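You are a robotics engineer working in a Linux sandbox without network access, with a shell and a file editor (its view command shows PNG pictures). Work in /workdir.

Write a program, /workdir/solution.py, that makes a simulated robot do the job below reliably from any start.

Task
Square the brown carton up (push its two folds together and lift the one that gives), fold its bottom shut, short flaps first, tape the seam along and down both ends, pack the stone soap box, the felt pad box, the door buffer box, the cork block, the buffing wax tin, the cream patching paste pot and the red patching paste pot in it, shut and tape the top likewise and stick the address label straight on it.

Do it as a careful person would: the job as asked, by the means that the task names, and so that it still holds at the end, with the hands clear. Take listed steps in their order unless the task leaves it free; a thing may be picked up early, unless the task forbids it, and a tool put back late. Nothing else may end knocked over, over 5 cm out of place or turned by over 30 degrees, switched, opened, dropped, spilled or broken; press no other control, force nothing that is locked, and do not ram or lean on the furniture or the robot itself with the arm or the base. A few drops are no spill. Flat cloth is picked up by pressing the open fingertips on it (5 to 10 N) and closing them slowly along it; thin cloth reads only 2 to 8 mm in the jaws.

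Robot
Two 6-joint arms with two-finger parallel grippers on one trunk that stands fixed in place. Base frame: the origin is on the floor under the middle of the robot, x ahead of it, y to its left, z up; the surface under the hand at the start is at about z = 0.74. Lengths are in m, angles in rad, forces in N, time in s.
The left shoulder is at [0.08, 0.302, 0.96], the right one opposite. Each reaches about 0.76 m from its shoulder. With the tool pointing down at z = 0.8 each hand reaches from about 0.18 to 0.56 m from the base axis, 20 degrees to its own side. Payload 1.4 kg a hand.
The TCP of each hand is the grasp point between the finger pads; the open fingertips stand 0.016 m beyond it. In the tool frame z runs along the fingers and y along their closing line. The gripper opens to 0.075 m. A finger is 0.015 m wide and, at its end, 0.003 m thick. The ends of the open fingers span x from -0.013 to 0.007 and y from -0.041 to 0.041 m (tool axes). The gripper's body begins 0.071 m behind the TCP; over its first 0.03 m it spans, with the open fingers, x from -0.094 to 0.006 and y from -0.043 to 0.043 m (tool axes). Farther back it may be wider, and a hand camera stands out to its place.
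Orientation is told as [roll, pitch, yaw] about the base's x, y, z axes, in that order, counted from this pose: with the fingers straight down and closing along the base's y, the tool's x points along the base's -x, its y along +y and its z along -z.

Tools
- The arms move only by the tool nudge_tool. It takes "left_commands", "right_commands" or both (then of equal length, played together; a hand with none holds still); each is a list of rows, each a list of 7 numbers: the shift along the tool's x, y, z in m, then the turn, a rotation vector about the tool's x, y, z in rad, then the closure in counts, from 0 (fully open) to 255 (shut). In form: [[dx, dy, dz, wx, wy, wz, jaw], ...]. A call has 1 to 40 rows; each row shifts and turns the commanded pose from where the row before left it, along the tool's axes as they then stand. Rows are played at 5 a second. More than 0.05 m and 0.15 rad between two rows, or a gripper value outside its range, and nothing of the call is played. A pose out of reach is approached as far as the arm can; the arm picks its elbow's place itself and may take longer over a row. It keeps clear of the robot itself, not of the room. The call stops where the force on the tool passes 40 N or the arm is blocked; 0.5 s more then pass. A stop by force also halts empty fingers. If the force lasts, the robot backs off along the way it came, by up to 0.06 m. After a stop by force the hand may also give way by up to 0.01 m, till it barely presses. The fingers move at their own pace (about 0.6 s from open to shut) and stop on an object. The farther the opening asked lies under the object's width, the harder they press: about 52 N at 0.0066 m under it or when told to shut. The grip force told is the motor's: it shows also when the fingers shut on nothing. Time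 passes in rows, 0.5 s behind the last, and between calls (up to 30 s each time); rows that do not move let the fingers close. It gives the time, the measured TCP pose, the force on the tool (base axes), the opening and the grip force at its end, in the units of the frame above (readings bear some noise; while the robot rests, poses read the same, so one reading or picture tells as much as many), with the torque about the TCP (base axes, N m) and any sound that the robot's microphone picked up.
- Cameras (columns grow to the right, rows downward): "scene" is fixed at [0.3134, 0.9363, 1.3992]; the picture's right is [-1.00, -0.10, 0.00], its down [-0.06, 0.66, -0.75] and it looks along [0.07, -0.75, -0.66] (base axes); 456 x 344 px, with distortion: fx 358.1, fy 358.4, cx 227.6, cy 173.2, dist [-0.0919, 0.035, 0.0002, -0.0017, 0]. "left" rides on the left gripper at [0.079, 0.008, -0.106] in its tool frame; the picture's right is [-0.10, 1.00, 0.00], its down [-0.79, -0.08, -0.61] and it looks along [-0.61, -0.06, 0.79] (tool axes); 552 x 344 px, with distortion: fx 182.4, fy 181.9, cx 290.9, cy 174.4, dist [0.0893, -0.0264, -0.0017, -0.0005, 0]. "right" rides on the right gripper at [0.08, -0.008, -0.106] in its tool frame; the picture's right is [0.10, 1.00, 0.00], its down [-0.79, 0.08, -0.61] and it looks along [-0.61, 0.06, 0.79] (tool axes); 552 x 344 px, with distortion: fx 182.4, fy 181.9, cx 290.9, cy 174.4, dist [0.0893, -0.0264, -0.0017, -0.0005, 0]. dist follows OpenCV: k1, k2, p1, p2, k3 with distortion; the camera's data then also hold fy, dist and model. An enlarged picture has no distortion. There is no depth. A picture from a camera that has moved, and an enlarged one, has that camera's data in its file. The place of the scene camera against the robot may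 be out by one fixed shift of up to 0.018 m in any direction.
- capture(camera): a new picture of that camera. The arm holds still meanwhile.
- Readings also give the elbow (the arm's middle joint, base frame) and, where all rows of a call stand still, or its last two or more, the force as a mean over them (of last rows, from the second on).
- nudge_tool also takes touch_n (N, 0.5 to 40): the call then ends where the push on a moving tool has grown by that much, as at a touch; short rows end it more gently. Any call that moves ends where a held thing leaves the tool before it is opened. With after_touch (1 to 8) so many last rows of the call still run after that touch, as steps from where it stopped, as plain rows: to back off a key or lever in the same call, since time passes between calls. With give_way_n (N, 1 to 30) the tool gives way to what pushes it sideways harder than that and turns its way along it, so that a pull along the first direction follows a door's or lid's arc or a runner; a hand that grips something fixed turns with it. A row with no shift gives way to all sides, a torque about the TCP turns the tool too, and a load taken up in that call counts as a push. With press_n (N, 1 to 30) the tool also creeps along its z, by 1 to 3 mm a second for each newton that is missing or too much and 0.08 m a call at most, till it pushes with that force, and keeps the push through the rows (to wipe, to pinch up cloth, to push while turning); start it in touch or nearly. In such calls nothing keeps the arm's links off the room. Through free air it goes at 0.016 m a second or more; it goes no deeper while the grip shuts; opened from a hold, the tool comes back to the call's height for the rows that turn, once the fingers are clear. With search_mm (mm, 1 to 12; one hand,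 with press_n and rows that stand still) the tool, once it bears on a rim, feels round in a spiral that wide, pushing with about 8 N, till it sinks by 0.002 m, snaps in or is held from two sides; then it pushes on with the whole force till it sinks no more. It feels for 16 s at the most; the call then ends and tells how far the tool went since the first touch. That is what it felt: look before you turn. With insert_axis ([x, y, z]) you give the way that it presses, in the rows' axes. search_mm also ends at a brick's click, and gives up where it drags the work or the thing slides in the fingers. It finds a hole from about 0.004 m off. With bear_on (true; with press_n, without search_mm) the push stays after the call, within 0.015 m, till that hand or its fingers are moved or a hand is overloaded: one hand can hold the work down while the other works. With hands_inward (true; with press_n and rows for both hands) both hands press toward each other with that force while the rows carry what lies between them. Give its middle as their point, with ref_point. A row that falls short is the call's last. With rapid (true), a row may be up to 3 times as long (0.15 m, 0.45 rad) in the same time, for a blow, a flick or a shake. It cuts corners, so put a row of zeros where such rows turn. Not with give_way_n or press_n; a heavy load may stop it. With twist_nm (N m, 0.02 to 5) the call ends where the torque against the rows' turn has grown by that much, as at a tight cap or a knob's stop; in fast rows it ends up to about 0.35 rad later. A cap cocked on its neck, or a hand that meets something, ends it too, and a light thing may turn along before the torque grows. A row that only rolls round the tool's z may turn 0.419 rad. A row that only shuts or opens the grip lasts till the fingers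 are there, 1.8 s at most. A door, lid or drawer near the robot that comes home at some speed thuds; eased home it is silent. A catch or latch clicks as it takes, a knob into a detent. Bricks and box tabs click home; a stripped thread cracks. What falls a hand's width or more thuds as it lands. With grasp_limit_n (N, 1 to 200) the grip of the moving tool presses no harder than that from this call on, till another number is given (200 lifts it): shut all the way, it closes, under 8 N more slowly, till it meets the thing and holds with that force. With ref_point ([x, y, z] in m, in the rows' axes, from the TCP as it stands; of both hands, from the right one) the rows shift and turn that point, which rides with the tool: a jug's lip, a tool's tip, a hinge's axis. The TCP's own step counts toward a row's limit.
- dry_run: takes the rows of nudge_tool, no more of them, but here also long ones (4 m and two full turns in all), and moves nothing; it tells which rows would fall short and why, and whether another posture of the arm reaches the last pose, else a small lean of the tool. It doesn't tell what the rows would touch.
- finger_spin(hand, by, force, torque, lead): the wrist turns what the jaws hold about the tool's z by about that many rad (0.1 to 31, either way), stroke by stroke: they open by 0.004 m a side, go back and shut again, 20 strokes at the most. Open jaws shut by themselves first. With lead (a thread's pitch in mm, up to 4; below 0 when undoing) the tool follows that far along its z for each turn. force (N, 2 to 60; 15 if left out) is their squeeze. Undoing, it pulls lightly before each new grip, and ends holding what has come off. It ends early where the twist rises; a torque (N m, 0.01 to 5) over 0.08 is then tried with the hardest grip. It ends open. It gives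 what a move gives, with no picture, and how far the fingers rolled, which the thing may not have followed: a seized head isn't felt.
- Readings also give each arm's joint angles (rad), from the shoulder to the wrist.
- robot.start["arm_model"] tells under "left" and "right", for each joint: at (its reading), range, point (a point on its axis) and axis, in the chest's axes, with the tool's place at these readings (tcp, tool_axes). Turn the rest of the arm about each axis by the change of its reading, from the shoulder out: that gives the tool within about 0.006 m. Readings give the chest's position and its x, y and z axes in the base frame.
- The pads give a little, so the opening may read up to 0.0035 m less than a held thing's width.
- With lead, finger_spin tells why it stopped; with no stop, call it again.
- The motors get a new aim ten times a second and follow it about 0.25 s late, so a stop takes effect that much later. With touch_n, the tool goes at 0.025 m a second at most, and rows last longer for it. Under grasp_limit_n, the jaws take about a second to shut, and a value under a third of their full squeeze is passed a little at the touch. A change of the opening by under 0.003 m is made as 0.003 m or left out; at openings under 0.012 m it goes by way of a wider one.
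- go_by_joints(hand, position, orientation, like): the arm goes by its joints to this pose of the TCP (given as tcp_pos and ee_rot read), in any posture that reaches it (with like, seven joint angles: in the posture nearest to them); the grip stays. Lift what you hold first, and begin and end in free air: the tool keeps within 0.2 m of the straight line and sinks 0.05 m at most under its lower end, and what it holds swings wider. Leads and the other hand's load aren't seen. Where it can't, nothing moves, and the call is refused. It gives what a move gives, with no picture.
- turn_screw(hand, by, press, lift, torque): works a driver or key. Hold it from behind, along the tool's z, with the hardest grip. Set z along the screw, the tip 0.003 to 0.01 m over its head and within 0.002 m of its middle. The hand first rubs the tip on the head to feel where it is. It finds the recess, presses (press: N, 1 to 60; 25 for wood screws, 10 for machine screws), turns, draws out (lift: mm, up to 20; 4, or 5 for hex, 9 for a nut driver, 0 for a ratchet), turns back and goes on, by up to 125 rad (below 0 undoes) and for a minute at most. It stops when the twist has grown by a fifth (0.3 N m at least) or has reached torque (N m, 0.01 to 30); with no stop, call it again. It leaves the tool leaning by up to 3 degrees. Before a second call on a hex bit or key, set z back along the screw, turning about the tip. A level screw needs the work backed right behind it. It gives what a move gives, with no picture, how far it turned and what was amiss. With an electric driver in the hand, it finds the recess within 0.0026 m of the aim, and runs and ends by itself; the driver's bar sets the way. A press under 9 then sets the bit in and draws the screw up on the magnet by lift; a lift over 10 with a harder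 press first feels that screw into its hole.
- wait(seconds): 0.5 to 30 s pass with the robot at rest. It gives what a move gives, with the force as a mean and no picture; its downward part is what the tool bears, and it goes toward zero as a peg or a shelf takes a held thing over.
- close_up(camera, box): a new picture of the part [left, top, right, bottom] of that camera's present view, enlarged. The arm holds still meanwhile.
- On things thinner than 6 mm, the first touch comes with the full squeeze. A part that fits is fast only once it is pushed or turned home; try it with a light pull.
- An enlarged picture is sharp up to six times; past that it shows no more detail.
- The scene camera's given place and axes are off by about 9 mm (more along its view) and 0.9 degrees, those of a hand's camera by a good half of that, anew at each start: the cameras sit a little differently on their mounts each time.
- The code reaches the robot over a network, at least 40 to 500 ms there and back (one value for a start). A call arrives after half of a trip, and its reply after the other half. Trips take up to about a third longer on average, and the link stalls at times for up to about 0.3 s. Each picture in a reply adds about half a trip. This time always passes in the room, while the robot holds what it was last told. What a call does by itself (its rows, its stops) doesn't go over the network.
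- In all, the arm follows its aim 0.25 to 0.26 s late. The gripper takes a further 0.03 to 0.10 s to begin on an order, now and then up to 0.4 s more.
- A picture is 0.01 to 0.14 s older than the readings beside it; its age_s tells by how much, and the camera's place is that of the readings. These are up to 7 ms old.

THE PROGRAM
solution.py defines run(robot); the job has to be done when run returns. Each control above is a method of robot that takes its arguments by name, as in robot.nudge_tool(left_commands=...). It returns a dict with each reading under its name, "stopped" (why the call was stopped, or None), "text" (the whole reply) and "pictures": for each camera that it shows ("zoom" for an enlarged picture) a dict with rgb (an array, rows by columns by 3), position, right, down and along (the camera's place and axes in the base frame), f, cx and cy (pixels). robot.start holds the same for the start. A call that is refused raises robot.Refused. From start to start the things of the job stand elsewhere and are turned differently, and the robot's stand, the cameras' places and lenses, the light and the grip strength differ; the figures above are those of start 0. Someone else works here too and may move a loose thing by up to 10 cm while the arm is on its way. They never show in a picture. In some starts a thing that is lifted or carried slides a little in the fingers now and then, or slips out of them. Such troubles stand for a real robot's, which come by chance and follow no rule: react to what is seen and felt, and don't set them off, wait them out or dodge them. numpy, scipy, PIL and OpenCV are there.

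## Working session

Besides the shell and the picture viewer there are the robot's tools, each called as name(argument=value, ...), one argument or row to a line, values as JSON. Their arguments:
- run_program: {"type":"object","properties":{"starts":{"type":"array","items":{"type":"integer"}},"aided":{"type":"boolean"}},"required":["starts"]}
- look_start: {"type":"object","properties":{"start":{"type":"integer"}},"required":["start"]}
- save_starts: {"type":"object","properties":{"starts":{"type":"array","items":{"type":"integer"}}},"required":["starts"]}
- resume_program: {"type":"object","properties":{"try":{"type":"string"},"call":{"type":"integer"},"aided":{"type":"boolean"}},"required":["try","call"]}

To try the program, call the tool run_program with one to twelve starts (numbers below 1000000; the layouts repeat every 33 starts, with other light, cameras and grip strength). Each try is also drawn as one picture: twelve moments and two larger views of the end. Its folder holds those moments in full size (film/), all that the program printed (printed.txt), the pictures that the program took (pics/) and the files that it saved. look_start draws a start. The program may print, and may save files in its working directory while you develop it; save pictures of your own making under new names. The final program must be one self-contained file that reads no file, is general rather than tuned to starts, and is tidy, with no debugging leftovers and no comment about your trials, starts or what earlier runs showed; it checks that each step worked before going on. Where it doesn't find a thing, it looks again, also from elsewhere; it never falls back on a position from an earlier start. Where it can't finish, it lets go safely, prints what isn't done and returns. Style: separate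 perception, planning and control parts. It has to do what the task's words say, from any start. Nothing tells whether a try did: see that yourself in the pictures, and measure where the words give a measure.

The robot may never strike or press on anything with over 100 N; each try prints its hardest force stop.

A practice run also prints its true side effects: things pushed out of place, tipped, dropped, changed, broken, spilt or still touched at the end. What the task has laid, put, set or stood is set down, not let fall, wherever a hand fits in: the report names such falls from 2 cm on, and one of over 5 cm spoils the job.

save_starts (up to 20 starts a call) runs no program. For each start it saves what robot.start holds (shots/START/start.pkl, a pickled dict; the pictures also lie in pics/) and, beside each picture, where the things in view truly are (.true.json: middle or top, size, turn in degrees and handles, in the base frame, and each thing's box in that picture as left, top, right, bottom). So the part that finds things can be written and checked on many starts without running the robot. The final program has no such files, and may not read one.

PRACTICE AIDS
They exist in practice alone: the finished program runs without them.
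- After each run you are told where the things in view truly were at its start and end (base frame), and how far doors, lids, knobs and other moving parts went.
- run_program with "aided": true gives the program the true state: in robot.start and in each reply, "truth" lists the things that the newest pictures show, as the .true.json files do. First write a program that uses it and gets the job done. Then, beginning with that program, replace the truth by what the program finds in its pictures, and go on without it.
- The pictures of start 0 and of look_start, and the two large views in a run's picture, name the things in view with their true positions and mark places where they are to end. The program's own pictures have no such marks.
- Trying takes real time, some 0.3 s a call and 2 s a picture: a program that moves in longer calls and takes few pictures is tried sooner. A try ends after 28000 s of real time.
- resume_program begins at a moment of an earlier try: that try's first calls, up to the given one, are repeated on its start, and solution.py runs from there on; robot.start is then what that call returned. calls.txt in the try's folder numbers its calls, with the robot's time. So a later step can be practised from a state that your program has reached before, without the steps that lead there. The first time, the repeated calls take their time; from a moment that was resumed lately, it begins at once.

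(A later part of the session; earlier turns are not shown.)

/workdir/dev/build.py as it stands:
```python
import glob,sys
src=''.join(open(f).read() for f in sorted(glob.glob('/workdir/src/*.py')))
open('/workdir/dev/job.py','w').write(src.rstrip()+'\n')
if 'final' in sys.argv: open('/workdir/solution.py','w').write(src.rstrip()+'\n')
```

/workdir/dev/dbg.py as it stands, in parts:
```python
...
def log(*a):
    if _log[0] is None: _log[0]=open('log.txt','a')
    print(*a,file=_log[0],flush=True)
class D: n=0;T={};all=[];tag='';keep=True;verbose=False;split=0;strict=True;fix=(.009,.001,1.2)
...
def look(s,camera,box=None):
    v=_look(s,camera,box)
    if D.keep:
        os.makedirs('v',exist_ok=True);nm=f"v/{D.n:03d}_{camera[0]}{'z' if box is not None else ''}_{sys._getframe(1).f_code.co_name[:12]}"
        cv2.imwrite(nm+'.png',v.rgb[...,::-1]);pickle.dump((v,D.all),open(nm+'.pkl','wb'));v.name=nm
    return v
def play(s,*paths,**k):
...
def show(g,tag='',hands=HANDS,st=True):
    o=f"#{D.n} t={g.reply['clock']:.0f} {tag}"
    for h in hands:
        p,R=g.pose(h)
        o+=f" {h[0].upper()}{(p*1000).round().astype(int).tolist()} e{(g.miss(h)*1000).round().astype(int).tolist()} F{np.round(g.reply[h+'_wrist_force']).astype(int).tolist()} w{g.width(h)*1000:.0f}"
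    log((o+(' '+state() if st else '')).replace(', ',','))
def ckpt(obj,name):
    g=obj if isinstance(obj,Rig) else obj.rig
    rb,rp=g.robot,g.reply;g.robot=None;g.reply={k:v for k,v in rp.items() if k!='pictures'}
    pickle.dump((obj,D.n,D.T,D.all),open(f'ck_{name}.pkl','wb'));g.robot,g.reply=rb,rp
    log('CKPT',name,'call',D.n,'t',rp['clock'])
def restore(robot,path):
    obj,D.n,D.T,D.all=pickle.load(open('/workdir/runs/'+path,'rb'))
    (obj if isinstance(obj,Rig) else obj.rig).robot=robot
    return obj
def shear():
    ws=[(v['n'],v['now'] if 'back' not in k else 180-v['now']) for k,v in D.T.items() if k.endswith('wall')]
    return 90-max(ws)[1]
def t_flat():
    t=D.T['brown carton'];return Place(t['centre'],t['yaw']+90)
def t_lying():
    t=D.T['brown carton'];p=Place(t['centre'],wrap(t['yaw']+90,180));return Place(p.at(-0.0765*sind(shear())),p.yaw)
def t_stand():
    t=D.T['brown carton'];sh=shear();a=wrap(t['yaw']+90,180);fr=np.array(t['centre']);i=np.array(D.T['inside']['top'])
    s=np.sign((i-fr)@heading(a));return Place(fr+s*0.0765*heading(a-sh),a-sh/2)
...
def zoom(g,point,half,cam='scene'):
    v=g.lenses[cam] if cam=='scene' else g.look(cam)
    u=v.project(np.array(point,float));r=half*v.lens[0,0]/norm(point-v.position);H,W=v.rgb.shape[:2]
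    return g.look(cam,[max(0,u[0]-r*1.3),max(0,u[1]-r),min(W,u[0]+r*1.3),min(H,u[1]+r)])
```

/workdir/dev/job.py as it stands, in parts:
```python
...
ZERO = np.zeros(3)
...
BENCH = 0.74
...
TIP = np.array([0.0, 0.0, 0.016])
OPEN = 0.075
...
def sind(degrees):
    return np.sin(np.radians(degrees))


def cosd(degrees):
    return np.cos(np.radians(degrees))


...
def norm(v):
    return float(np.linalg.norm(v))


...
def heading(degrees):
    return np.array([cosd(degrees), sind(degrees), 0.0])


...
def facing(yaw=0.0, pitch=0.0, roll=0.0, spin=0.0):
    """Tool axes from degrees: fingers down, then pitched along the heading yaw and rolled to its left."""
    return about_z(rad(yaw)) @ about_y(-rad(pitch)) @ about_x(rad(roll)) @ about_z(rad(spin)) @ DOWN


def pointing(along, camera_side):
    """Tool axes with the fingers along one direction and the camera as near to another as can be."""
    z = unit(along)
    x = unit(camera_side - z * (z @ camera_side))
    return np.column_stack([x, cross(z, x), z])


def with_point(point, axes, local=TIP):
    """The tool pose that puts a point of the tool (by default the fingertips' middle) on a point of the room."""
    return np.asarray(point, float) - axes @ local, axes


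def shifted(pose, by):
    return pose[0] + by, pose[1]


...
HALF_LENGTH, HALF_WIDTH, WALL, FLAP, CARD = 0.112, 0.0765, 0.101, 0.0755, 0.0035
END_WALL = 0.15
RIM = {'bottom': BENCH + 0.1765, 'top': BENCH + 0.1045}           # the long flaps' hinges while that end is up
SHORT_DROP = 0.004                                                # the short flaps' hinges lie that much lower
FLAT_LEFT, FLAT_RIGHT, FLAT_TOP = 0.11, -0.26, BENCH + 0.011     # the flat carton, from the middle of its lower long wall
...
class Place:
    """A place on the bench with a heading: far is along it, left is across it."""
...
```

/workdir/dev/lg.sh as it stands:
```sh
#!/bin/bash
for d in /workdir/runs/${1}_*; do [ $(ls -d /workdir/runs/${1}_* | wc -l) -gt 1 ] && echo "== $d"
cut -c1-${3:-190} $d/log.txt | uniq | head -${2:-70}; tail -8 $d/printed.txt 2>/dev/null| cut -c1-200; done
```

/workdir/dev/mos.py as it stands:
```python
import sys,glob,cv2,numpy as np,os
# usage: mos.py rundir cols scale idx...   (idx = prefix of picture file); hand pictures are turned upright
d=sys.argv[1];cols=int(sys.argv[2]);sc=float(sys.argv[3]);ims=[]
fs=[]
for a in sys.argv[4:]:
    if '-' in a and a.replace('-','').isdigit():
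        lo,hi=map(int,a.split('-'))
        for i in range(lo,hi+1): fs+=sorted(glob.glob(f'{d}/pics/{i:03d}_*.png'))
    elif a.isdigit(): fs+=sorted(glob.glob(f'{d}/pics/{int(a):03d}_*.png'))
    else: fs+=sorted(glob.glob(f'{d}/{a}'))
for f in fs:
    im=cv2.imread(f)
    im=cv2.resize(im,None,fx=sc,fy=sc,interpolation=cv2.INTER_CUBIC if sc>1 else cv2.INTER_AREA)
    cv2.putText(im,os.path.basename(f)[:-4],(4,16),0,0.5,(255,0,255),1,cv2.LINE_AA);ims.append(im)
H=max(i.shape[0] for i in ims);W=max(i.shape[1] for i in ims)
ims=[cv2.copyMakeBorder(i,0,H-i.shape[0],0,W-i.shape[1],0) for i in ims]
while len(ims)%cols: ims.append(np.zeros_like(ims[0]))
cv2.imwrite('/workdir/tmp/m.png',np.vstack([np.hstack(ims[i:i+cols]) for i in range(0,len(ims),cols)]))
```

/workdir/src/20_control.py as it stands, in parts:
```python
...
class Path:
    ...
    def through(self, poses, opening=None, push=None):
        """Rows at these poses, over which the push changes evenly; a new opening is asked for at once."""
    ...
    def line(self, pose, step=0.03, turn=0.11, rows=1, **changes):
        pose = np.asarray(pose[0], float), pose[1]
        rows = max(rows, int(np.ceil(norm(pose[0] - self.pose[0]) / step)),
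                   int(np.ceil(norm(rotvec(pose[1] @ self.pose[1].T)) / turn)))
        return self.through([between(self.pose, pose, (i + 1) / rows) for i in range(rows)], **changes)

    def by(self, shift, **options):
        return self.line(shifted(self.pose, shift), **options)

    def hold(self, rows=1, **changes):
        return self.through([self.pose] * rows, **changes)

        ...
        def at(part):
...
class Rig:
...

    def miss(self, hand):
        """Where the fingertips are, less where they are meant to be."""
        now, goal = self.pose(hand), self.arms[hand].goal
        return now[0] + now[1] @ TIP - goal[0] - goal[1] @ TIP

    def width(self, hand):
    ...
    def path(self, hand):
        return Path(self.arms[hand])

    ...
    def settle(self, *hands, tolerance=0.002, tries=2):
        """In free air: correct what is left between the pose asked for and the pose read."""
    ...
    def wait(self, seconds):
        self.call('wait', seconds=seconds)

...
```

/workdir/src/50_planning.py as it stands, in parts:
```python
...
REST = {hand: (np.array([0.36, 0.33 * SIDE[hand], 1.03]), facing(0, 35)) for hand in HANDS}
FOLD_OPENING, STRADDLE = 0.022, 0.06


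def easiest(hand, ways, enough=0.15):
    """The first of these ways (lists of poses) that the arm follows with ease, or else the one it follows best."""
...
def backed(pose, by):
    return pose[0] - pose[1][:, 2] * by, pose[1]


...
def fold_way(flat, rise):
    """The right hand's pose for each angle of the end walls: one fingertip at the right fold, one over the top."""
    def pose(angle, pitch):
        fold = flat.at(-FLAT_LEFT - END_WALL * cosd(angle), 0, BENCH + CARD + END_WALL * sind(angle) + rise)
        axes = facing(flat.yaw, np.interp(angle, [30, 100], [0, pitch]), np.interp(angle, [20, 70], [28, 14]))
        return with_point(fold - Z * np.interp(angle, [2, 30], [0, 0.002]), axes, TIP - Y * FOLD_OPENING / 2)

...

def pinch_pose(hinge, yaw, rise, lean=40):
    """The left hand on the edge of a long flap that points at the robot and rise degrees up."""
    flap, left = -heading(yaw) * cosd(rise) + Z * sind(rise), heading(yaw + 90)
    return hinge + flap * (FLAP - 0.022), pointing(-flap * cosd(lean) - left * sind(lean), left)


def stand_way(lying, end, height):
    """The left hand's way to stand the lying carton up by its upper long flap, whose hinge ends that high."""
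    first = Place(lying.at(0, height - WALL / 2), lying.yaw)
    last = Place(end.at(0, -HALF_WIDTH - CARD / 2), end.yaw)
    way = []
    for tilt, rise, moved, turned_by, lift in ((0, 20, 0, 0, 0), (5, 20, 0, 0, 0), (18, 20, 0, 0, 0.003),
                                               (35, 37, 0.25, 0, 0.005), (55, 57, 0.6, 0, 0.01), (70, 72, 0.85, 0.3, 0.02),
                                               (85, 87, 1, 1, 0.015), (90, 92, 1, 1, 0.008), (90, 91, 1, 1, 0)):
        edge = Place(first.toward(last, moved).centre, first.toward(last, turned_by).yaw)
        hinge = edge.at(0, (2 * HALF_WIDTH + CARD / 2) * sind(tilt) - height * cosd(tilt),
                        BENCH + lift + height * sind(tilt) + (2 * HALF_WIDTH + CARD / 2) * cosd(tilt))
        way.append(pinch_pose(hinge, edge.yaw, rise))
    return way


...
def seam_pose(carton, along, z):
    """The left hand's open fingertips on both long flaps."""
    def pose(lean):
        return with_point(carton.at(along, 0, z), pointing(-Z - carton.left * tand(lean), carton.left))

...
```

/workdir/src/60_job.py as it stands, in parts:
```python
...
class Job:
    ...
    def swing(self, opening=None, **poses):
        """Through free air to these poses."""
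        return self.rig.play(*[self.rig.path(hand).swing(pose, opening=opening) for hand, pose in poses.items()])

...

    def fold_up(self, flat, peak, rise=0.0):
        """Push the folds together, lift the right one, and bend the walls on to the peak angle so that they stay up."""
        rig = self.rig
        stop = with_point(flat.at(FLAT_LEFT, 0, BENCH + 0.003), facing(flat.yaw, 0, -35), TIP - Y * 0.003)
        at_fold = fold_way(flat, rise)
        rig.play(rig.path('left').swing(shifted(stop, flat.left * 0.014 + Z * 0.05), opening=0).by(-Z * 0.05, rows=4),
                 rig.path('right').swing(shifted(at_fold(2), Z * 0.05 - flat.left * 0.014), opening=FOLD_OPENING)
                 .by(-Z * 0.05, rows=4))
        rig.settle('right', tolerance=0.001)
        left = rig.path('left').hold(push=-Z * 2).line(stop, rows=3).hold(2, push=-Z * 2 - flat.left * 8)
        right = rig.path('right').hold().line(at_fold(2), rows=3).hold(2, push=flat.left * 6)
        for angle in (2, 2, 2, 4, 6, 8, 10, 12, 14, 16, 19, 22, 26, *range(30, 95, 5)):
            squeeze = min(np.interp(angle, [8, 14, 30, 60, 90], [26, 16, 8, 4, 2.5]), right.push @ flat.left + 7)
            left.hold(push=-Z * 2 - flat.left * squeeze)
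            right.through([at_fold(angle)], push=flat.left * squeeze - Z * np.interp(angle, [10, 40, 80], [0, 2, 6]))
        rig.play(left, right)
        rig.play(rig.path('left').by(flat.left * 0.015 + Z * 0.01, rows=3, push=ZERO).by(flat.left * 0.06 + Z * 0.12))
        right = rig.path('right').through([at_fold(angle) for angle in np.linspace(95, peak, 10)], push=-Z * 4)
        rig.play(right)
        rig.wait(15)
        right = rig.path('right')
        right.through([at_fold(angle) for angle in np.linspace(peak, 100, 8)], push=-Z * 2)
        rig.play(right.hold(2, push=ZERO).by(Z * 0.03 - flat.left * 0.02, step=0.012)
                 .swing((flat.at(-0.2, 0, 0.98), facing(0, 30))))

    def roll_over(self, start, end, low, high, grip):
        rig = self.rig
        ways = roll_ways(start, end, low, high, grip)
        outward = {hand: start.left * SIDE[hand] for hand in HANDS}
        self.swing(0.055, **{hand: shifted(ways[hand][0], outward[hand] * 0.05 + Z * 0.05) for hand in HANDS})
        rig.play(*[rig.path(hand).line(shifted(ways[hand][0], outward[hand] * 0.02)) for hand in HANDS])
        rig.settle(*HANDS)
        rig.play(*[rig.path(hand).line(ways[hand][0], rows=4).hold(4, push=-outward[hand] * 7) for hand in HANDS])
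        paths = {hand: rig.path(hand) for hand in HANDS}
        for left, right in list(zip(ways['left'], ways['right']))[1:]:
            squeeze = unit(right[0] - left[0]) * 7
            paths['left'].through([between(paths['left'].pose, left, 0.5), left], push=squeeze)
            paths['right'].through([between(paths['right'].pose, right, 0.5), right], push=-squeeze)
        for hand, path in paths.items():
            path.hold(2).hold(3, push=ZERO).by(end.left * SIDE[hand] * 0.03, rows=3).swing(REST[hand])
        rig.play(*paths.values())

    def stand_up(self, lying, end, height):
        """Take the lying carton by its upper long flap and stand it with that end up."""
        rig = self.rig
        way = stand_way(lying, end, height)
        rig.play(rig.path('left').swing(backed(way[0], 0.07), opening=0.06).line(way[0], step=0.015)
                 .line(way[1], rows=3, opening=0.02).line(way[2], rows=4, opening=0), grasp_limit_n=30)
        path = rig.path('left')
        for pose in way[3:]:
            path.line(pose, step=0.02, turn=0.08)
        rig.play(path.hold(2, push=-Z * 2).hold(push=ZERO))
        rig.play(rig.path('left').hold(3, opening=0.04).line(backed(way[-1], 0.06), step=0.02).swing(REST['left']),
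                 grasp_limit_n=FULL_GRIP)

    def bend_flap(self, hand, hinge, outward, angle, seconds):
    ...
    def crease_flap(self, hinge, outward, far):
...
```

resume_program(
  try="runs/036_start9",
  call=49,
  aided=true,
)

```text
start 9: the program ran to its end; ended at 113 s after 34 calls; force stops 0; side effects: none; picture: runs/047_start9/film.png
truly, at the start (base frame, m): brown carton middle [0.498, -0.03, 0.742], turned -98.0 degrees; stone soap box middle [0.429, 0.272, 0.754], turned -140.0 degrees; brown carton inside top [0.454, -0.024, 0.818], turned -98.0 degrees; felt pad box middle [0.559, 0.254, 0.756], turned 136.0 degrees; door buffer box middle [0.51, 0.42, 0.752], turned 135.0 degrees; cork block middle [0.682, 0.232, 0.753], turned 36.0 degrees; buffing wax tin middle [0.374, 0.162, 0.755], turned 38.0 degrees; patching paste pot middle [0.417, 0.404, 0.76], turned 57.0 degrees; patching paste pot middle [0.702, 0.341, 0.76], turned -101.0 degrees; address label middle [0.611, -0.557, 0.815], turned -79.0 degrees; brown carton front bottom flap middle [0.41, -0.018, 0.742], turned to 0.0 degrees (shut 90.0, open 0.0); brown carton back bottom flap middle [0.389, -0.166, 0.751], turned to 0.0 degrees (shut 90.0, open 0.0); brown carton left bottom flap middle [0.419, 0.016, 0.748], turned to 0.0 degrees (shut 90.0, open 0.0); brown carton back wall middle [0.477, -0.179, 0.751], turned to 178.0 degrees (shut 90.0, open 0.0); brown carton left wall middle [0.503, 0.005, 0.748], turned to 2.0 degrees (shut 90.0, open 0.0); brown carton right wall middle [0.472, -0.214, 0.744], turned to 2.0 degrees (shut 90.0, open 0.0)
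truly, at the end (base frame, m): brown carton middle [0.456, 0.006, 0.742], turned -87.0 degrees; stone soap box middle [0.429, 0.272, 0.754], turned -140.0 degrees; brown carton inside top [0.411, 0.004, 0.818], turned -87.0 degrees; felt pad box middle [0.559, 0.254, 0.756], turned 136.0 degrees; door buffer box middle [0.51, 0.42, 0.752], turned 135.0 degrees; cork block middle [0.682, 0.232, 0.753], turned 36.0 degrees; buffing wax tin middle [0.373, 0.174, 0.755], turned 33.0 degrees; patching paste pot middle [0.417, 0.404, 0.76], turned 57.0 degrees; patching paste pot middle [0.702, 0.341, 0.76], turned -101.0 degrees; address label middle [0.611, -0.557, 0.815], turned -79.0 degrees; brown carton right wall middle [0.465, -0.179, 0.744], turned to 2.0 degrees (shut 90.0, open 0.0); brown carton left wall middle [0.454, 0.041, 0.748], turned to 2.0 degrees (shut 90.0, open 0.0); brown carton back wall middle [0.463, -0.144, 0.751], turned to 178.0 degrees (shut 90.0, open 0.0); red tape gun middle [0.504, -0.369, 0.769], turned 7.0 degrees; brown carton right bottom flap middle [0.38, -0.183, 0.744], turned to -0.0 degrees (shut 90.0, open 0.0); brown carton left bottom flap middle [0.369, 0.037, 0.748], turned to 0.0 degrees (shut 90.0, open 0.0)
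truly, parts that move: brown carton front bottom flap turns from 90 (shut) to 0 (open) degrees: 0 at the start, 0 to 0 on the way, 0 at the end; brown carton back bottom flap turns from 90 (shut) to 0 (open) degrees: 0 at the start, 0 to 0 on the way, 0 at the end; brown carton left bottom flap turns from 90 (shut) to 0 (open) degrees: 0 at the start, 0 to 0 on the way, 0 at the end; brown carton back wall turns from 90 (shut) to 0 (open) degrees: 178 at the start, 173.8 to 178 on the way, 178 at the end; brown carton left wall turns from 90 (shut) to 0 (open) degrees: 2 at the start, 2 to 6.2 on the way, 2 at the end; brown carton right wall turns from 90 (shut) to 0 (open) degrees: 2 at the start, 2 to 2 on the way, 2 at the end; brown carton right bottom flap turns from 90 (shut) to 0 (open) degrees: -0 at the start, -0 to -0 on the way, -0 at the end; brown carton back top flap turns from 90 (shut) to 0 (open) degrees: 0 at the start, 0 to 0 on the way, 0 at the end
```

```bash
cd /workdir; dev/lg.sh 047 60 200
```

```text
rise -0.005 [0.4704 0.0357 0.74  ] 0.20000000000000284
  bench zL=1.9 zR=0.8 yL=165 d=404.2 Fy=1,2 Fz=5,5 W=2.0 bwz=0.751
  off -0.0006
  up zL=2.0 zR=0.9 yL=165 d=395.6 Fy=1,-2 Fz=6,-2 W=2.0 bwz=0.751
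  settled zL=2.0 zR=2.3 yL=165 d=394.6 Fy=0,-1 Fz=6,-4 W=2.0 bwz=0.751
  in zL=2.1 zR=0.5 yL=162 d=380.4 Fy=9,-1 Fz=9,-3 W=2.0 bwz=0.751
  8N zL=4.5 zR=2.9 yL=144 d=358.2 Fy=7,-4 Fz=4,-2 W=2.0 bwz=0.752
  15N zL=5.3 zR=3.7 yL=142 d=354.4 Fy=12,-11 Fz=4,-2 W=2.0 bwz=0.752
  22N zL=5.8 zR=6.9 yL=139 d=349.7 Fy=18,-17 Fz=3,-4 W=2.0 bwz=0.754
  29N zL=6.6 zR=9.2 yL=137 d=345.6 Fy=26,-24 Fz=3,-3 W=2.0 bwz=0.755
  off zL=42.4 zR=47.8 yL=161 d=399.3 Fy=-1,1 Fz=-2,-2 W=2.0 bwz=0.751
rise -0.003 [0.4673 0.0406 0.74  ] 0.20000000000000284
  bench zL=2.1 zR=-1.2 yL=165 d=400.0 Fy=-2,0 Fz=5,2 W=2.0 bwz=0.751
  off -0.0029
  up zL=2.2 zR=-1.0 yL=164 d=393.6 Fy=-1,-1 Fz=4,-2 W=2.0 bwz=0.751
  settled zL=1.8 zR=2.7 yL=164 d=389.5 Fy=-1,-1 Fz=4,-3 W=2.0 bwz=0.751
  in zL=2.5 zR=3.3 yL=160 d=371.8 Fy=8,-1 Fz=8,-2 W=2.0 bwz=0.751
  8N zL=2.9 zR=7.1 yL=152 d=359.2 Fy=7,-5 Fz=2,-2 W=2.0 bwz=0.751
  15N zL=3.6 zR=8.0 yL=149 d=354.4 Fy=14,-12 Fz=2,-2 W=2.3 bwz=0.752
  22N zL=4.3 zR=11.6 yL=147 d=350.4 Fy=20,-18 Fz=3,-3 W=3.6 bwz=0.755
  29N zL=5.2 zR=19.2 yL=144 d=345.8 Fy=26,-24 Fz=4,-3 W=6.2 bwz=0.762
  off zL=41.0 zR=51.2 yL=166 d=396.4 Fy=0,-0 Fz=-3,-2 W=2.0 bwz=0.751
rise -0.001 [0.4671 0.0466 0.74  ] 2.200000000000003
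  bench zL=2.2 zR=3.4 yL=170 d=396.1 Fy=-1,0 Fz=6,3 W=2.0 bwz=0.751
  off 0.0019
  up zL=1.9 zR=7.3 yL=170 d=389.1 Fy=0,-1 Fz=5,-3 W=2.0 bwz=0.751
  settled zL=1.8 zR=12.3 yL=170 d=388.9 Fy=0,0 Fz=4,-0 W=2.0 bwz=0.751
  in zL=2.2 zR=9.8 yL=166 d=372.1 Fy=8,-1 Fz=9,-2 W=2.0 bwz=0.751
  8N zL=8.8 zR=20.3 yL=133 d=314.7 Fy=0,0 Fz=2,-2 W=2.0 bwz=0.75
  off zL=44.1 zR=57.4 yL=168 d=395.9 Fy=-1,-0 Fz=-3,-2 W=2.0 bwz=0.751
rise 0.001 [0.4655 0.0276 0.74  ] 3.200000000000003
  bench zL=1.7 zR=4.4 yL=152 d=401.1 Fy=-0,0 Fz=5,3 W=2.0 bwz=0.751
  off 0.0028
  up zL=1.7 zR=12.0 yL=152 d=391.6 Fy=0,-2 Fz=6,-3 W=2.0 bwz=0.751
  settled zL=1.7 zR=13.1 yL=152 d=391.3 Fy=-1,0 Fz=5,-0 W=2.0 bwz=0.751
  in zL=2.2 zR=13.1 yL=146 d=370.3 Fy=6,-1 Fz=8,-3 W=2.0 bwz=0.751
  8N zL=12.5 zR=25.4 yL=114 d=310.8 Fy=0,-1 Fz=1,-1 W=2.0 bwz=0.751
  off zL=43.7 zR=60.6 yL=149 d=391.5 Fy=-1,0 Fz=-2,-2 W=2.0 bwz=0.751
```

```bash
cd /workdir; python3 - <<'E'
p='/workdir/src/60_job.py';s=open(p).read()
a=s.index("    def fold_up(");b=s.index("    def roll_over(")
s=s[:a]+'''    def push_folds(self, flat, rise):
        """Push the folds together and lift the right one half way. Returns its poses by angle, or None if it didn't give."""
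        rig = self.rig
        stop = with_point(flat.at(FLAT_LEFT + 0.008, 0, BENCH), facing(flat.yaw, 0, -35), TIP + Y * 0.003)
        beside = shifted(fold_way(flat, -FOLD_HEIGHT)(2), -flat.left * 0.014)

        def span():
            return norm(rig.tip('left') - rig.tip('right'))

        rig.play(rig.path('left').swing(shifted(stop, Z * 0.04), opening=0).line(stop, rows=4).hold(2, push=-Z * 3),
                 rig.path('right').swing(shifted(beside, Z * 0.04), opening=FOLD_OPENING).line(beside, rows=4)
                 .hold(2, push=-Z * 5))
        at_fold = fold_way(Place(flat.at(0.012), flat.yaw), np.clip(rig.miss('right')[2], -0.006, 0.004) - 0.0015 + rise)
        rig.play(rig.path('right').hold(push=ZERO).line(shifted(at_fold(2), -flat.left * 0.024), rows=2)
                 .by(flat.left * 0.004, rows=2))
        rig.settle('right', tolerance=0.001)
        rig.play(rig.path('right').line(shifted(at_fold(2), flat.left * 0.014), rows=8))
        rig.play(rig.path('left').hold(3, push=-Z * 2 - flat.left * 7),
                 rig.path('right').line(at_fold(2), rows=3, push=flat.left * 7))
        flat_span, gave = span(), False
        if rig.miss('right') @ flat.left < 0.009:
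            left, right = rig.path('left'), rig.path('right')
            for angle, squeeze in ((2, 14), (2, 21), (3, 28), (4, 30), (6, 30), (8, 28), (10, 24), (12, 20), (14, 17),
                                   (17, 14), (21, 11), (25, 9), (30, 8), (35, 7), (40, 7), (45, 7)):
                left.hold(push=-Z * 2 - flat.left * squeeze)
                right.through([at_fold(angle)], push=flat.left * squeeze - Z * np.interp(angle, [10, 40], [0, 2]))
            rig.play(left, right)
            gave = 0.014 < flat_span - span() < 0.04
        if gave:
            return at_fold
        rig.play(rig.path('left').hold(8, push=ZERO).by(flat.left * 0.01 + Z * 0.04),
                 rig.path('right').line(shifted(at_fold(4), -flat.left * 0.005), rows=8, push=ZERO).by(-flat.left * 0.02)
                 .by(Z * 0.04))
        return None

    def raise_walls(self, flat, at_fold):
        """Go on from half way, and hold the walls past square until their creases have set."""
        rig = self.rig
        left, right = rig.path('left'), rig.path('right')
        for angle in range(50, 95, 5):
            squeeze = np.interp(angle, [45, 60, 90], [6, 4, 2.5])
            left.hold(push=-Z * 2 - flat.left * squeeze)
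            right.through([at_fold(angle)], push=flat.left * squeeze - Z * np.interp(angle, [40, 80], [2, 6]))
        rig.play(left, right)
        rig.play(rig.path('left').by(flat.left * 0.015 + Z * 0.01, rows=3, push=ZERO).by(flat.left * 0.06 + Z * 0.14))
        rig.play(rig.path('right').through([at_fold(angle) for angle in np.linspace(95, OVERBEND, 10)], push=-Z * 4))
        rig.wait(15)
        right = rig.path('right').through([at_fold(angle) for angle in np.linspace(OVERBEND, 100, 8)], push=-Z * 2)
        rig.play(right.hold(2, push=ZERO).by(Z * 0.03 - flat.left * 0.02, step=0.012).swing(REST['right']))

'''+s[b:]
open(p,'w').write(s)
p='/workdir/src/50_planning.py';s=open(p).read()
s=s.replace("FOLD_OPENING, STRADDLE = 0.022, 0.06\n","FOLD_OPENING, STRADDLE = 0.022, 0.06\nFOLD_HEIGHT = CARD + END_WALL * sind(2)\nOVERBEND = 138\n")
open(p,'w').write(s)
p='/workdir/src/20_control.py';s=open(p).read()
s=s.replace('''    def miss(self, hand):
        """Where the fingertips are, less where they are meant to be."""
        now, goal = self.pose(hand), self.arms[hand].goal
        return now[0] + now[1] @ TIP - goal[0] - goal[1] @ TIP
''','''    def tip(self, hand):
        position, axes = self.pose(hand)
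        return position + axes @ TIP

    def miss(self, hand):
        """Where the fingertips are, less where they are meant to be."""
        goal = self.arms[hand].goal
        return self.tip(hand) - goal[0] - goal[1] @ TIP
''')
open(p,'w').write(s)
E
python3 dev/build.py; cat > solution.py <<'E'
import sys; sys.path.insert(0,'/workdir/dev')
from dbg import *
def run(robot):
    j=restore(robot,'036_start9/ck_drag.pkl');g=rig=j.rig
    D.verbose=True
    for rise in (0,-.002,.002):
        f=t_flat();a=j.push_folds(f,rise)
        if a: break
    j.raise_walls(f,a);ckpt(j,'sq')
    j.stand_up(t_lying(),Place([.45,-0.02],30),0.1765);g.look('scene');show(g);ckpt(j,'t1')
    for s in (1,-1):
        c=t_stand();log(c.centre,c.yaw)
        H=c.at(s*HALF_LENGTH,0,RIM['bottom']-SHORT_DROP)
        j.bend_flap('right',H,c.left*s,72,.5)
        c=t_stand();H=c.at(s*HALF_LENGTH,0,RIM['bottom']-SHORT_DROP)
        j.crease_flap(H,c.left*s,c.far);zoom(g,c.at(0,0,.93),.2)
    j.swing(right=REST['right']);ckpt(j,'short')
    for s in (1,-1):
        c=t_stand();log(c.centre,c.yaw)
        j.bend_flap('left',c.at(0,s*HALF_WIDTH,RIM['bottom']),c.far*s,75,8);zoom(g,c.at(0,0,.93),.2)
    ckpt(j,'long')
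    c=t_stand();log(c.centre,c.yaw)
    g.play(g.path('left').swing(seam_pose(c,.085,RIM['bottom']+.08),opening=OPEN).line(seam_pose(c,.085,RIM['bottom']+.002),step=.012).hold(2,push=-Z*6))
    zoom(g,c.at(0,0,.93),.2);ckpt(j,'press')
E
```

```text
(no output)
```

resume_program(
  try="runs/036_start9",
  call=49,
  aided=true,
)

```text
start 9: the program ran to its end; ended at 245 s after 44 calls; force stops 0; side effects: carton front bottom is still touched; picture: runs/048_start9/film.png
truly, at the start (base frame, m): brown carton middle [0.498, -0.03, 0.742], turned -98.0 degrees; stone soap box middle [0.429, 0.272, 0.754], turned -140.0 degrees; brown carton inside top [0.454, -0.024, 0.818], turned -98.0 degrees; felt pad box middle [0.559, 0.254, 0.756], turned 136.0 degrees; door buffer box middle [0.51, 0.42, 0.752], turned 135.0 degrees; cork block middle [0.682, 0.232, 0.753], turned 36.0 degrees; buffing wax tin middle [0.374, 0.162, 0.755], turned 38.0 degrees; patching paste pot middle [0.417, 0.404, 0.76], turned 57.0 degrees; patching paste pot middle [0.702, 0.341, 0.76], turned -101.0 degrees; address label middle [0.611, -0.557, 0.815], turned -79.0 degrees; brown carton front bottom flap middle [0.41, -0.018, 0.742], turned to 0.0 degrees (shut 90.0, open 0.0); brown carton back bottom flap middle [0.389, -0.166, 0.751], turned to 0.0 degrees (shut 90.0, open 0.0); brown carton left bottom flap middle [0.419, 0.016, 0.748], turned to 0.0 degrees (shut 90.0, open 0.0); brown carton back wall middle [0.477, -0.179, 0.751], turned to 178.0 degrees (shut 90.0, open 0.0); brown carton left wall middle [0.503, 0.005, 0.748], turned to 2.0 degrees (shut 90.0, open 0.0); brown carton right wall middle [0.472, -0.214, 0.744], turned to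 2.0 degrees (shut 90.0, open 0.0)
truly, at the end (base frame, m): brown carton middle [0.48, -0.04, 0.865], turned -74.0 degrees; stone soap box middle [0.429, 0.272, 0.754], turned -140.0 degrees; brown carton inside top [0.553, -0.019, 0.91], turned -74.0 degrees; felt pad box middle [0.559, 0.254, 0.756], turned 136.0 degrees; door buffer box middle [0.51, 0.42, 0.752], turned 135.0 degrees; cork block middle [0.682, 0.232, 0.753], turned 36.0 degrees; buffing wax tin middle [0.372, 0.201, 0.755], turned 35.0 degrees; patching paste pot middle [0.417, 0.404, 0.76], turned 57.0 degrees; patching paste pot middle [0.702, 0.341, 0.76], turned -101.0 degrees; address label middle [0.611, -0.557, 0.815], turned -79.0 degrees; brown carton front bottom flap middle [0.485, -0.038, 0.954], turned to 8.3 degrees (shut 90.0, open 0.0); brown carton left bottom flap middle [0.524, 0.086, 0.951], turned to -0.0 degrees (shut 90.0, open 0.0); brown carton right bottom flap middle [0.577, -0.1, 0.934], turned to 55.1 degrees (shut 90.0, open 0.0); brown carton back bottom flap middle [0.629, -0.005, 0.955], turned to -0.2 degrees (shut 90.0, open 0.0); brown carton left wall middle [0.525, 0.086, 0.866], turned to 87.3 degrees (shut 90.0, open 0.0); brown carton right wall middle [0.585, -0.13, 0.866], turned to 87.3 degrees (shut 90.0, open 0.0)
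truly, parts that move: brown carton front bottom flap turns from 90 (shut) to 0 (open) degrees: 0 at the start, -1 to 8.3 on the way, 8.3 at the end; brown carton back bottom flap turns from 90 (shut) to 0 (open) degrees: 0 at the start, -2.2 to 2.3 on the way, -0.2 at the end; brown carton left bottom flap turns from 90 (shut) to 0 (open) degrees: 0 at the start, -4.2 to 15.4 on the way, -0 at the end; brown carton back wall turns from 90 (shut) to 0 (open) degrees: 178 at the start, 45 to 178 on the way, 91.2 at the end; brown carton left wall turns from 90 (shut) to 0 (open) degrees: 2 at the start, 2 to 135 on the way, 87.3 at the end; brown carton right wall turns from 90 (shut) to 0 (open) degrees: 2 at the start, 2 to 88.9 on the way, 87.3 at the end; brown carton right bottom flap turns from 90 (shut) to 0 (open) degrees: -0 at the start, -0 to 93.3 on the way, 55.1 at the end; brown carton back top flap turns from 90 (shut) to 0 (open) degrees: 0 at the start, 0 to 0 on the way, 0 at the end
```

```bash
cd /workdir; dev/lg.sh 048 70 170; python3 dev/mos.py runs/048_start9 3 0.8 'v/*.png'
```

```text
#50 t=63 push_folds L[469,166,754] e[-1,6,-1] F[0,1,4] w0 R[472,-235,757] e[1,0,-2] F[-1,2,8] w22 W=2.0 |[470,36,743] y-90 t0
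#51 t=65 push_folds R[469,-229,759] e[-2,1,-5] F[5,-1,-2] w22 W=2.0 |[470,36,742] y-90 t0
#52 t=66 settle R[471,-229,763] e[-1,1,-2] F[6,-1,-3] w22 W=2.0 |[470,36,742] y-90 t0
#53 t=67 settle R[470,-230,765] e[-1,0,1] F[7,-1,-3] w22 W=2.0 |[470,36,742] y-90 t0
#54 t=70 push_folds R[472,-206,763] e[1,-10,-2] F[7,-4,-2] w22 W=2.0 |[466,48,743] y-89 t1
#55 t=71 push_folds L[468,163,754] e[-2,2,-1] F[1,6,4] w0 R[470,-205,764] e[-1,4,0] F[-1,-3,-2] w22 W=2.0 |[466,48,744] y-89 t1
#56 t=75 push_folds L[468,163,754] e[-2,2,-1] F[0,8,5] w0 R[470,-155,871] e[0,9,8] F[6,-6,4] w22 W=48.3 |[466,48,743] y-89 t1
#57 t=78 raise_walls L[469,164,754] e[-1,4,-1] F[1,3,4] w0 R[463,-55,912] e[-3,1,6] F[3,0,7] w22 W=90.3 |[466,48,744] y-89 t1
#58 t=80 raise_walls L[470,237,902] e[1,2,-3] F[1,-1,-3] w0 W=89.3 |[466,48,742] y-89 t0
#59 t=83 raise_walls R[469,52,870] e[6,-4,14] F[-7,-6,5] w22 W=135.0 |[466,45,742] y-88 t0
#61 t=104 raise_walls R[360,-331,1035] e[0,-1,6] F[3,0,3] w22 W=92.3 |[466,36,742] y-88 t0
CKPT sq call 61 t 104.1
#62 t=111 stand_up L[421,37,958] e[-1,0,-5] F[-1,-1,-5] w6 W=78.8 |[473,33,778] y-85 t17
#63 t=117 stand_up L[520,16,979] e[3,-2,9] F[0,1,1] w3 W=77.7 |[389,-61,870] y-60 t90
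#64 t=121 stand_up L[359,329,1031] e[-1,-1,1] F[4,1,4] w40 W=77.7 |[389,-59,866] y-60 t90
#65 t=121  L[359,329,1031] e[-1,-1,1] F[4,1,4] w40 R[359,-330,1034] e[-1,0,4] F[2,1,1] w22 W=77.7 |[389,-59,866] y-60 t90
CKPT t1 call 65 t 121.0
[ 0.4621 -0.0355  0.74  ] 24.050000000000004
#66 t=128 bend_flap R[428,39,994] e[-6,15,49] F[3,3,14] w0 W=78.6 lbf=15 |[404,-86,866] y-60 t90
#68 t=131 bend_flap R[423,40,1030] e[-3,0,6] F[0,-1,-2] w0 W=78.2 lbf=3 |[406,-95,866] y-60 t90
#69 t=137 crease_flap R[422,10,918] e[-4,6,14] F[-10,-8,3] w60 W=78.3 lbf=3 |[407,-94,866] y-60 t90
#70 t=139 crease_flap R[418,16,917] e[-3,3,14] F[-8,-7,2] w34 W=82.4 lbf=-4 |[410,-98,867] y-59 t90
#72 t=160 crease_flap R[422,3,1034] e[1,-2,7] F[1,-2,-3] w60 W=82.4 |[411,-99,866] y-59 t90
[ 0.4813 -0.068   0.74  ] 27.400000000000006
#74 t=167 bend_flap R[514,-134,984] e[4,-6,39] F[-2,2,12] w0 W=81.7 rbf=31 |[403,-78,866] y-58 t90
#76 t=170 bend_flap R[517,-149,1032] e[1,-5,9] F[6,5,4] w0 W=81.8 rbf=13 |[403,-77,866] y-59 t90
#77 t=176 crease_flap R[498,-138,927] e[0,-4,24] F[-10,-4,7] w60 W=87.5 rbf=92 |[423,-103,866] y-62 t90
#78 t=177 crease_flap R[503,-148,927] e[0,-5,24] F[-6,-2,7] w26 W=87.5 rbf=93 |[421,-96,866] y-62 t90
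#80 t=198 crease_flap R[494,-138,1033] e[-2,1,5] F[3,2,0] w60 W=87.2 rbf=55 |[421,-96,866] y-62 t90
#82 t=201 swing R[356,-329,1038] e[-4,1,8] F[2,0,4] w60 W=87.2 rbf=55 |[421,-96,866] y-62 t90
CKPT short call 82 t 200.7
[ 0.4902 -0.0636  0.74  ] 26.800000000000004
#83 t=209 bend_flap L[538,-35,1003] e[24,12,59] F[-4,9,8] w0 W=88.3 rbf=55 |[395,-124,866] y-61 t90
#85 t=219 bend_flap L[531,-36,1016] e[2,2,-8] F[-1,0,-3] w0 W=88.3 rbf=55 |[392,-126,866] y-61 t90
[ 0.4596 -0.0907  0.74  ] 28.35
#88 t=229 bend_flap L[404,-113,1003] e[-25,-17,61] F[-2,0,15] w0 W=88.9 fbf=6 rbf=55 |[406,-129,866] y-57 t90
#90 t=240 bend_flap L[409,-106,1011] e[-4,-2,-10] F[3,-2,-1] w0 W=87.5 rbf=55 |[412,-122,866] y-57 t90
CKPT long call 91 t 239.7
[ 0.4775 -0.0825  0.74  ] 31.950000000000003
#92 t=245 run L[459,-21,999] e[34,-19,68] F[-5,3,20] w75 W=87.3 fbf=8 rbf=55 |[490,-29,865] y-73 t90
CKPT press call 93 t 244.8
```

View /workdir/tmp/m.png

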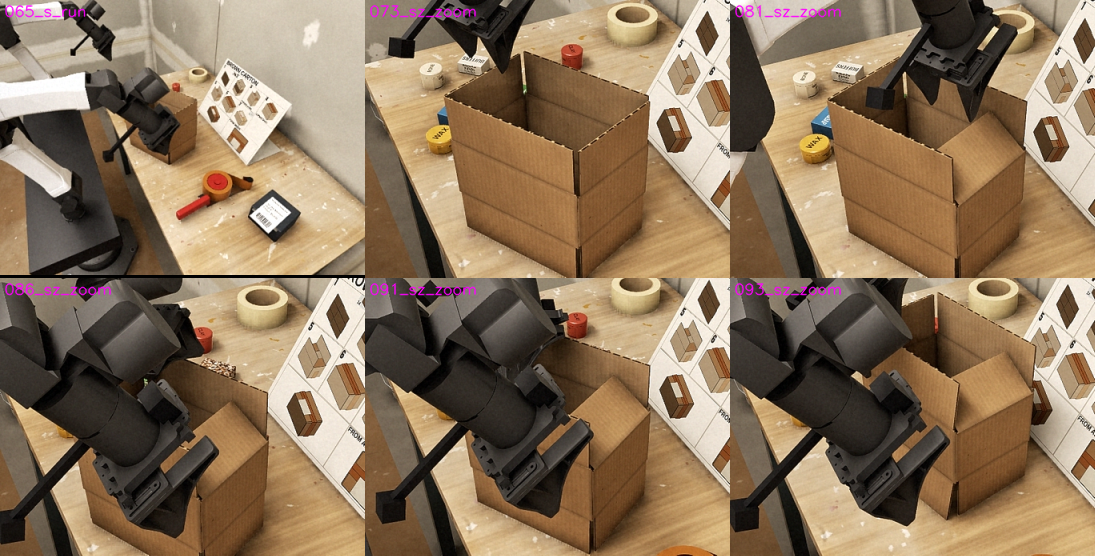

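```bash
cd /workdir; python3 - <<'E'
p='/workdir/src/50_planning.py';s=open(p).read()
s=s.replace('''def pinch_pose(hinge, yaw, rise, lean=40):
    """The left hand on the edge of a long flap that points at the robot and rise degrees up."""
    flap, left = -heading(yaw) * cosd(rise) + Z * sind(rise), heading(yaw + 90)
    return hinge + flap * (FLAP - 0.022), pointing(-flap * cosd(lean) - left * sind(lean), left)
''','''def pinch_pose(hinge, yaw, tilt, rise):
    """The left hand, raised by rise degrees, on the edge of a long flap that points at the robot and tilt degrees up."""
    flap, back = (-heading(yaw) * cosd(angle) + Z * sind(angle) for angle in (tilt, rise))
    left = heading(yaw + 90)
    return hinge + flap * (FLAP - 0.02) + left * 0.012, pointing(-back * cosd(40) - left * sind(40), left)
''').replace("pinch_pose(hinge, edge.yaw, rise)","pinch_pose(hinge, edge.yaw, tilt, rise)").replace("((0, 20, 0, 0, 0), (5, 20, 0, 0, 0), (18, 20, 0, 0, 0.003),","((0, 15, 0, 0, 0), (5, 15, 0, 0, 0), (16, 18, 0, 0, 0.002),")
open(p,'w').write(s)
p='/workdir/src/60_job.py';s=open(p).read()
s=s.replace("swing(backed(way[0], 0.07), opening=0.06).line(way[0], step=0.015)","swing(shifted(way[0], lying.left * 0.02 - lying.far * 0.06), opening=0.06)\n                 .line(way[0], step=0.015)")
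open(p,'w').write(s)
E
python3 dev/build.py; cat > solution.py <<'E'
import sys; sys.path.insert(0,'/workdir/dev')
from dbg import *
def run(robot):
    j=restore(robot,'048_start9/ck_sq.pkl');g=rig=j.rig
    D.verbose=True;D.split=5
    j.stand_up(t_lying(),Place([.45,-0.02],30),0.1765);g.look('scene');show(g);ckpt(j,'t1')
    D.split=0
    if abs(shear())>6: return
    for s in (1,-1):
        c=t_stand();log(c.centre,c.yaw)
        H=c.at(s*HALF_LENGTH,0,RIM['bottom']-SHORT_DROP)
        j.bend_flap('right',H,c.left*s,72,.5)
        c=t_stand();H=c.at(s*HALF_LENGTH,0,RIM['bottom']-SHORT_DROP)
        j.crease_flap(H,c.left*s,c.far);zoom(g,c.at(0,0,.93),.2)
    j.swing(right=REST['right']);ckpt(j,'short')
E
```

```text
(no output)
```

resume_program(
  try="runs/048_start9",
  call=61,
  aided=true,
)

```text
start 9: the program ran to its end; ended at 133 s after 17 calls; force stops 0; side effects: none; picture: runs/049_start9/film.png
truly, at the start (base frame, m): brown carton middle [0.498, -0.03, 0.742], turned -98.0 degrees; stone soap box middle [0.429, 0.272, 0.754], turned -140.0 degrees; brown carton inside top [0.454, -0.024, 0.818], turned -98.0 degrees; felt pad box middle [0.559, 0.254, 0.756], turned 136.0 degrees; door buffer box middle [0.51, 0.42, 0.752], turned 135.0 degrees; cork block middle [0.682, 0.232, 0.753], turned 36.0 degrees; buffing wax tin middle [0.374, 0.162, 0.755], turned 38.0 degrees; patching paste pot middle [0.417, 0.404, 0.76], turned 57.0 degrees; patching paste pot middle [0.702, 0.341, 0.76], turned -101.0 degrees; address label middle [0.611, -0.557, 0.815], turned -79.0 degrees; brown carton front bottom flap middle [0.41, -0.018, 0.742], turned to 0.0 degrees (shut 90.0, open 0.0); brown carton back bottom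 flap middle [0.389, -0.166, 0.751], turned to 0.0 degrees (shut 90.0, open 0.0); brown carton left bottom flap middle [0.419, 0.016, 0.748], turned to 0.0 degrees (shut 90.0, open 0.0); brown carton back wall middle [0.477, -0.179, 0.751], turned to 178.0 degrees (shut 90.0, open 0.0); brown carton left wall middle [0.503, 0.005, 0.748], turned to 2.0 degrees (shut 90.0, open 0.0); brown carton right wall middle [0.472, -0.214, 0.744], turned to 2.0 degrees (shut 90.0, open 0.0)
truly, at the end (base frame, m): brown carton middle [0.378, -0.066, 0.866], turned -60.0 degrees; stone soap box middle [0.429, 0.272, 0.754], turned -140.0 degrees; brown carton inside top [0.445, -0.027, 0.911], turned -60.0 degrees; felt pad box middle [0.559, 0.254, 0.756], turned 136.0 degrees; door buffer box middle [0.51, 0.42, 0.752], turned 135.0 degrees; cork block middle [0.682, 0.232, 0.753], turned 36.0 degrees; buffing wax tin middle [0.372, 0.201, 0.755], turned 35.0 degrees; patching paste pot middle [0.417, 0.404, 0.76], turned 57.0 degrees; patching paste pot middle [0.702, 0.341, 0.76], turned -101.0 degrees; address label middle [0.611, -0.557, 0.815], turned -79.0 degrees; brown carton right bottom flap middle [0.506, -0.135, 0.951], turned to 0.0 degrees (shut 90.0, open 0.0); brown carton left bottom flap middle [0.394, 0.058, 0.951], turned to 0.7 degrees (shut 90.0, open 0.0); brown carton front bottom flap middle [0.379, -0.065, 0.955], turned to 1.1 degrees (shut 90.0, open 0.0); brown carton right wall middle [0.506, -0.135, 0.866], turned to 80.1 degrees (shut 90.0, open 0.0); brown carton left wall middle [0.394, 0.058, 0.866], turned to 80.1 degrees (shut 90.0, open 0.0); red tape gun middle [0.504, -0.37, 0.769], turned 6.0 degrees
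truly, parts that move: brown carton front bottom flap turns from 90 (shut) to 0 (open) degrees: 0 at the start, 0 to 1.2 on the way, 1.1 at the end; brown carton back bottom flap turns from 90 (shut) to 0 (open) degrees: 0 at the start, -1.4 to 1.6 on the way, -1.3 at the end; brown carton left bottom flap turns from 90 (shut) to 0 (open) degrees: 0 at the start, 0 to 1.5 on the way, 0.7 at the end; brown carton back wall turns from 90 (shut) to 0 (open) degrees: 178 at the start, 45 to 178 on the way, 99.9 at the end; brown carton left wall turns from 90 (shut) to 0 (open) degrees: 2 at the start, 2 to 135 on the way, 80.1 at the end; brown carton right wall turns from 90 (shut) to 0 (open) degrees: 2 at the start, 2 to 135 on the way, 80.1 at the end; brown carton right bottom flap turns from 90 (shut) to 0 (open) degrees: -0 at the start, -0 to -0 on the way, 0 at the end; brown carton back top flap turns from 90 (shut) to 0 (open) degrees: 0 at the start, 0 to 0 on the way, 0 at the end
```

```bash
cd /workdir; dev/lg.sh 049 70 170
```

```text
  !! margin left -0.08 [ 63.  23. 172. -93. 114. -75.]
#62 t=106  .5 L[433,200,900] e[-1,0,-3] F[7,0,0] w60 W=92.3 |[466,36,742] y-88 t0
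#63 t=108  .10 L[395,163,899] e[-2,1,-1] F[5,-2,1] w60 W=86.8 |[466,36,742] y-88 t0
#64 t=110  .15 L[352,121,896] e[-2,2,-2] F[4,-1,0] w60 W=80.0 |[465,36,742] y-87 t0
#65 t=111  .20 L[296,73,875] e[-3,10,-22] F[1,-1,4] w60 W=70.3 |[445,46,742] y-79 t0
#66 t=113  .25 L[361,46,898] e[1,-1,3] F[-3,2,3] w60 W=70.3 |[446,47,742] y-79 t0
#67 t=116  .30 L[394,49,933] e[1,2,-1] F[0,0,-3] w6 W=73.9 |[451,42,767] y-78 t12
#68 t=117 stand_up L[414,51,954] e[2,2,-1] F[-1,0,-5] w3 W=75.6 |[455,41,781] y-79 t17
#69 t=119  .5 L[440,28,1003] e[2,2,-2] F[-5,2,-2] w3 W=80.2 |[424,3,823] y-81 t36
#70 t=120  .10 L[460,-4,1024] e[0,2,-5] F[-6,3,-4] w3 W=80.4 |[384,-30,858] y-83 t56
#71 t=122  .15 L[478,-8,1019] e[-1,6,-6] F[-4,3,-1] w3 W=80.4 |[364,-60,882] y-73 t73
#72 t=124  .20 L[493,25,996] e[0,7,-4] F[0,-2,2] w3 W=80.4 |[376,-68,886] y-59 t85
#73 t=126  .25 L[513,31,981] e[3,3,9] F[7,-2,8] w3 W=80.1 |[392,-66,881] y-59 t89
#74 t=127 stand_up L[513,31,980] e[3,2,8] F[6,-2,4] w3 W=80.1 |[392,-66,881] y-60 t89
#75 t=130  .5 L[503,48,992] e[2,2,-4] F[7,-4,3] w40 W=80.1 |[388,-57,866] y-59 t90
#76 t=132  .10 L[442,166,1022] e[0,3,0] F[5,-1,3] w40 W=80.1 |[388,-57,866] y-59 t90
#77 t=133 stand_up L[360,330,1032] e[0,1,2] F[4,1,3] w40 W=80.1 |[388,-57,866] y-59 t90
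#78 t=133  L[360,330,1032] e[0,1,2] F[4,1,3] w40 R[358,-330,1033] e[-2,0,3] F[2,1,2] w22 W=80.1 |[388,-57,866] y-59 t90
CKPT t1 call 78 t 133.3
```

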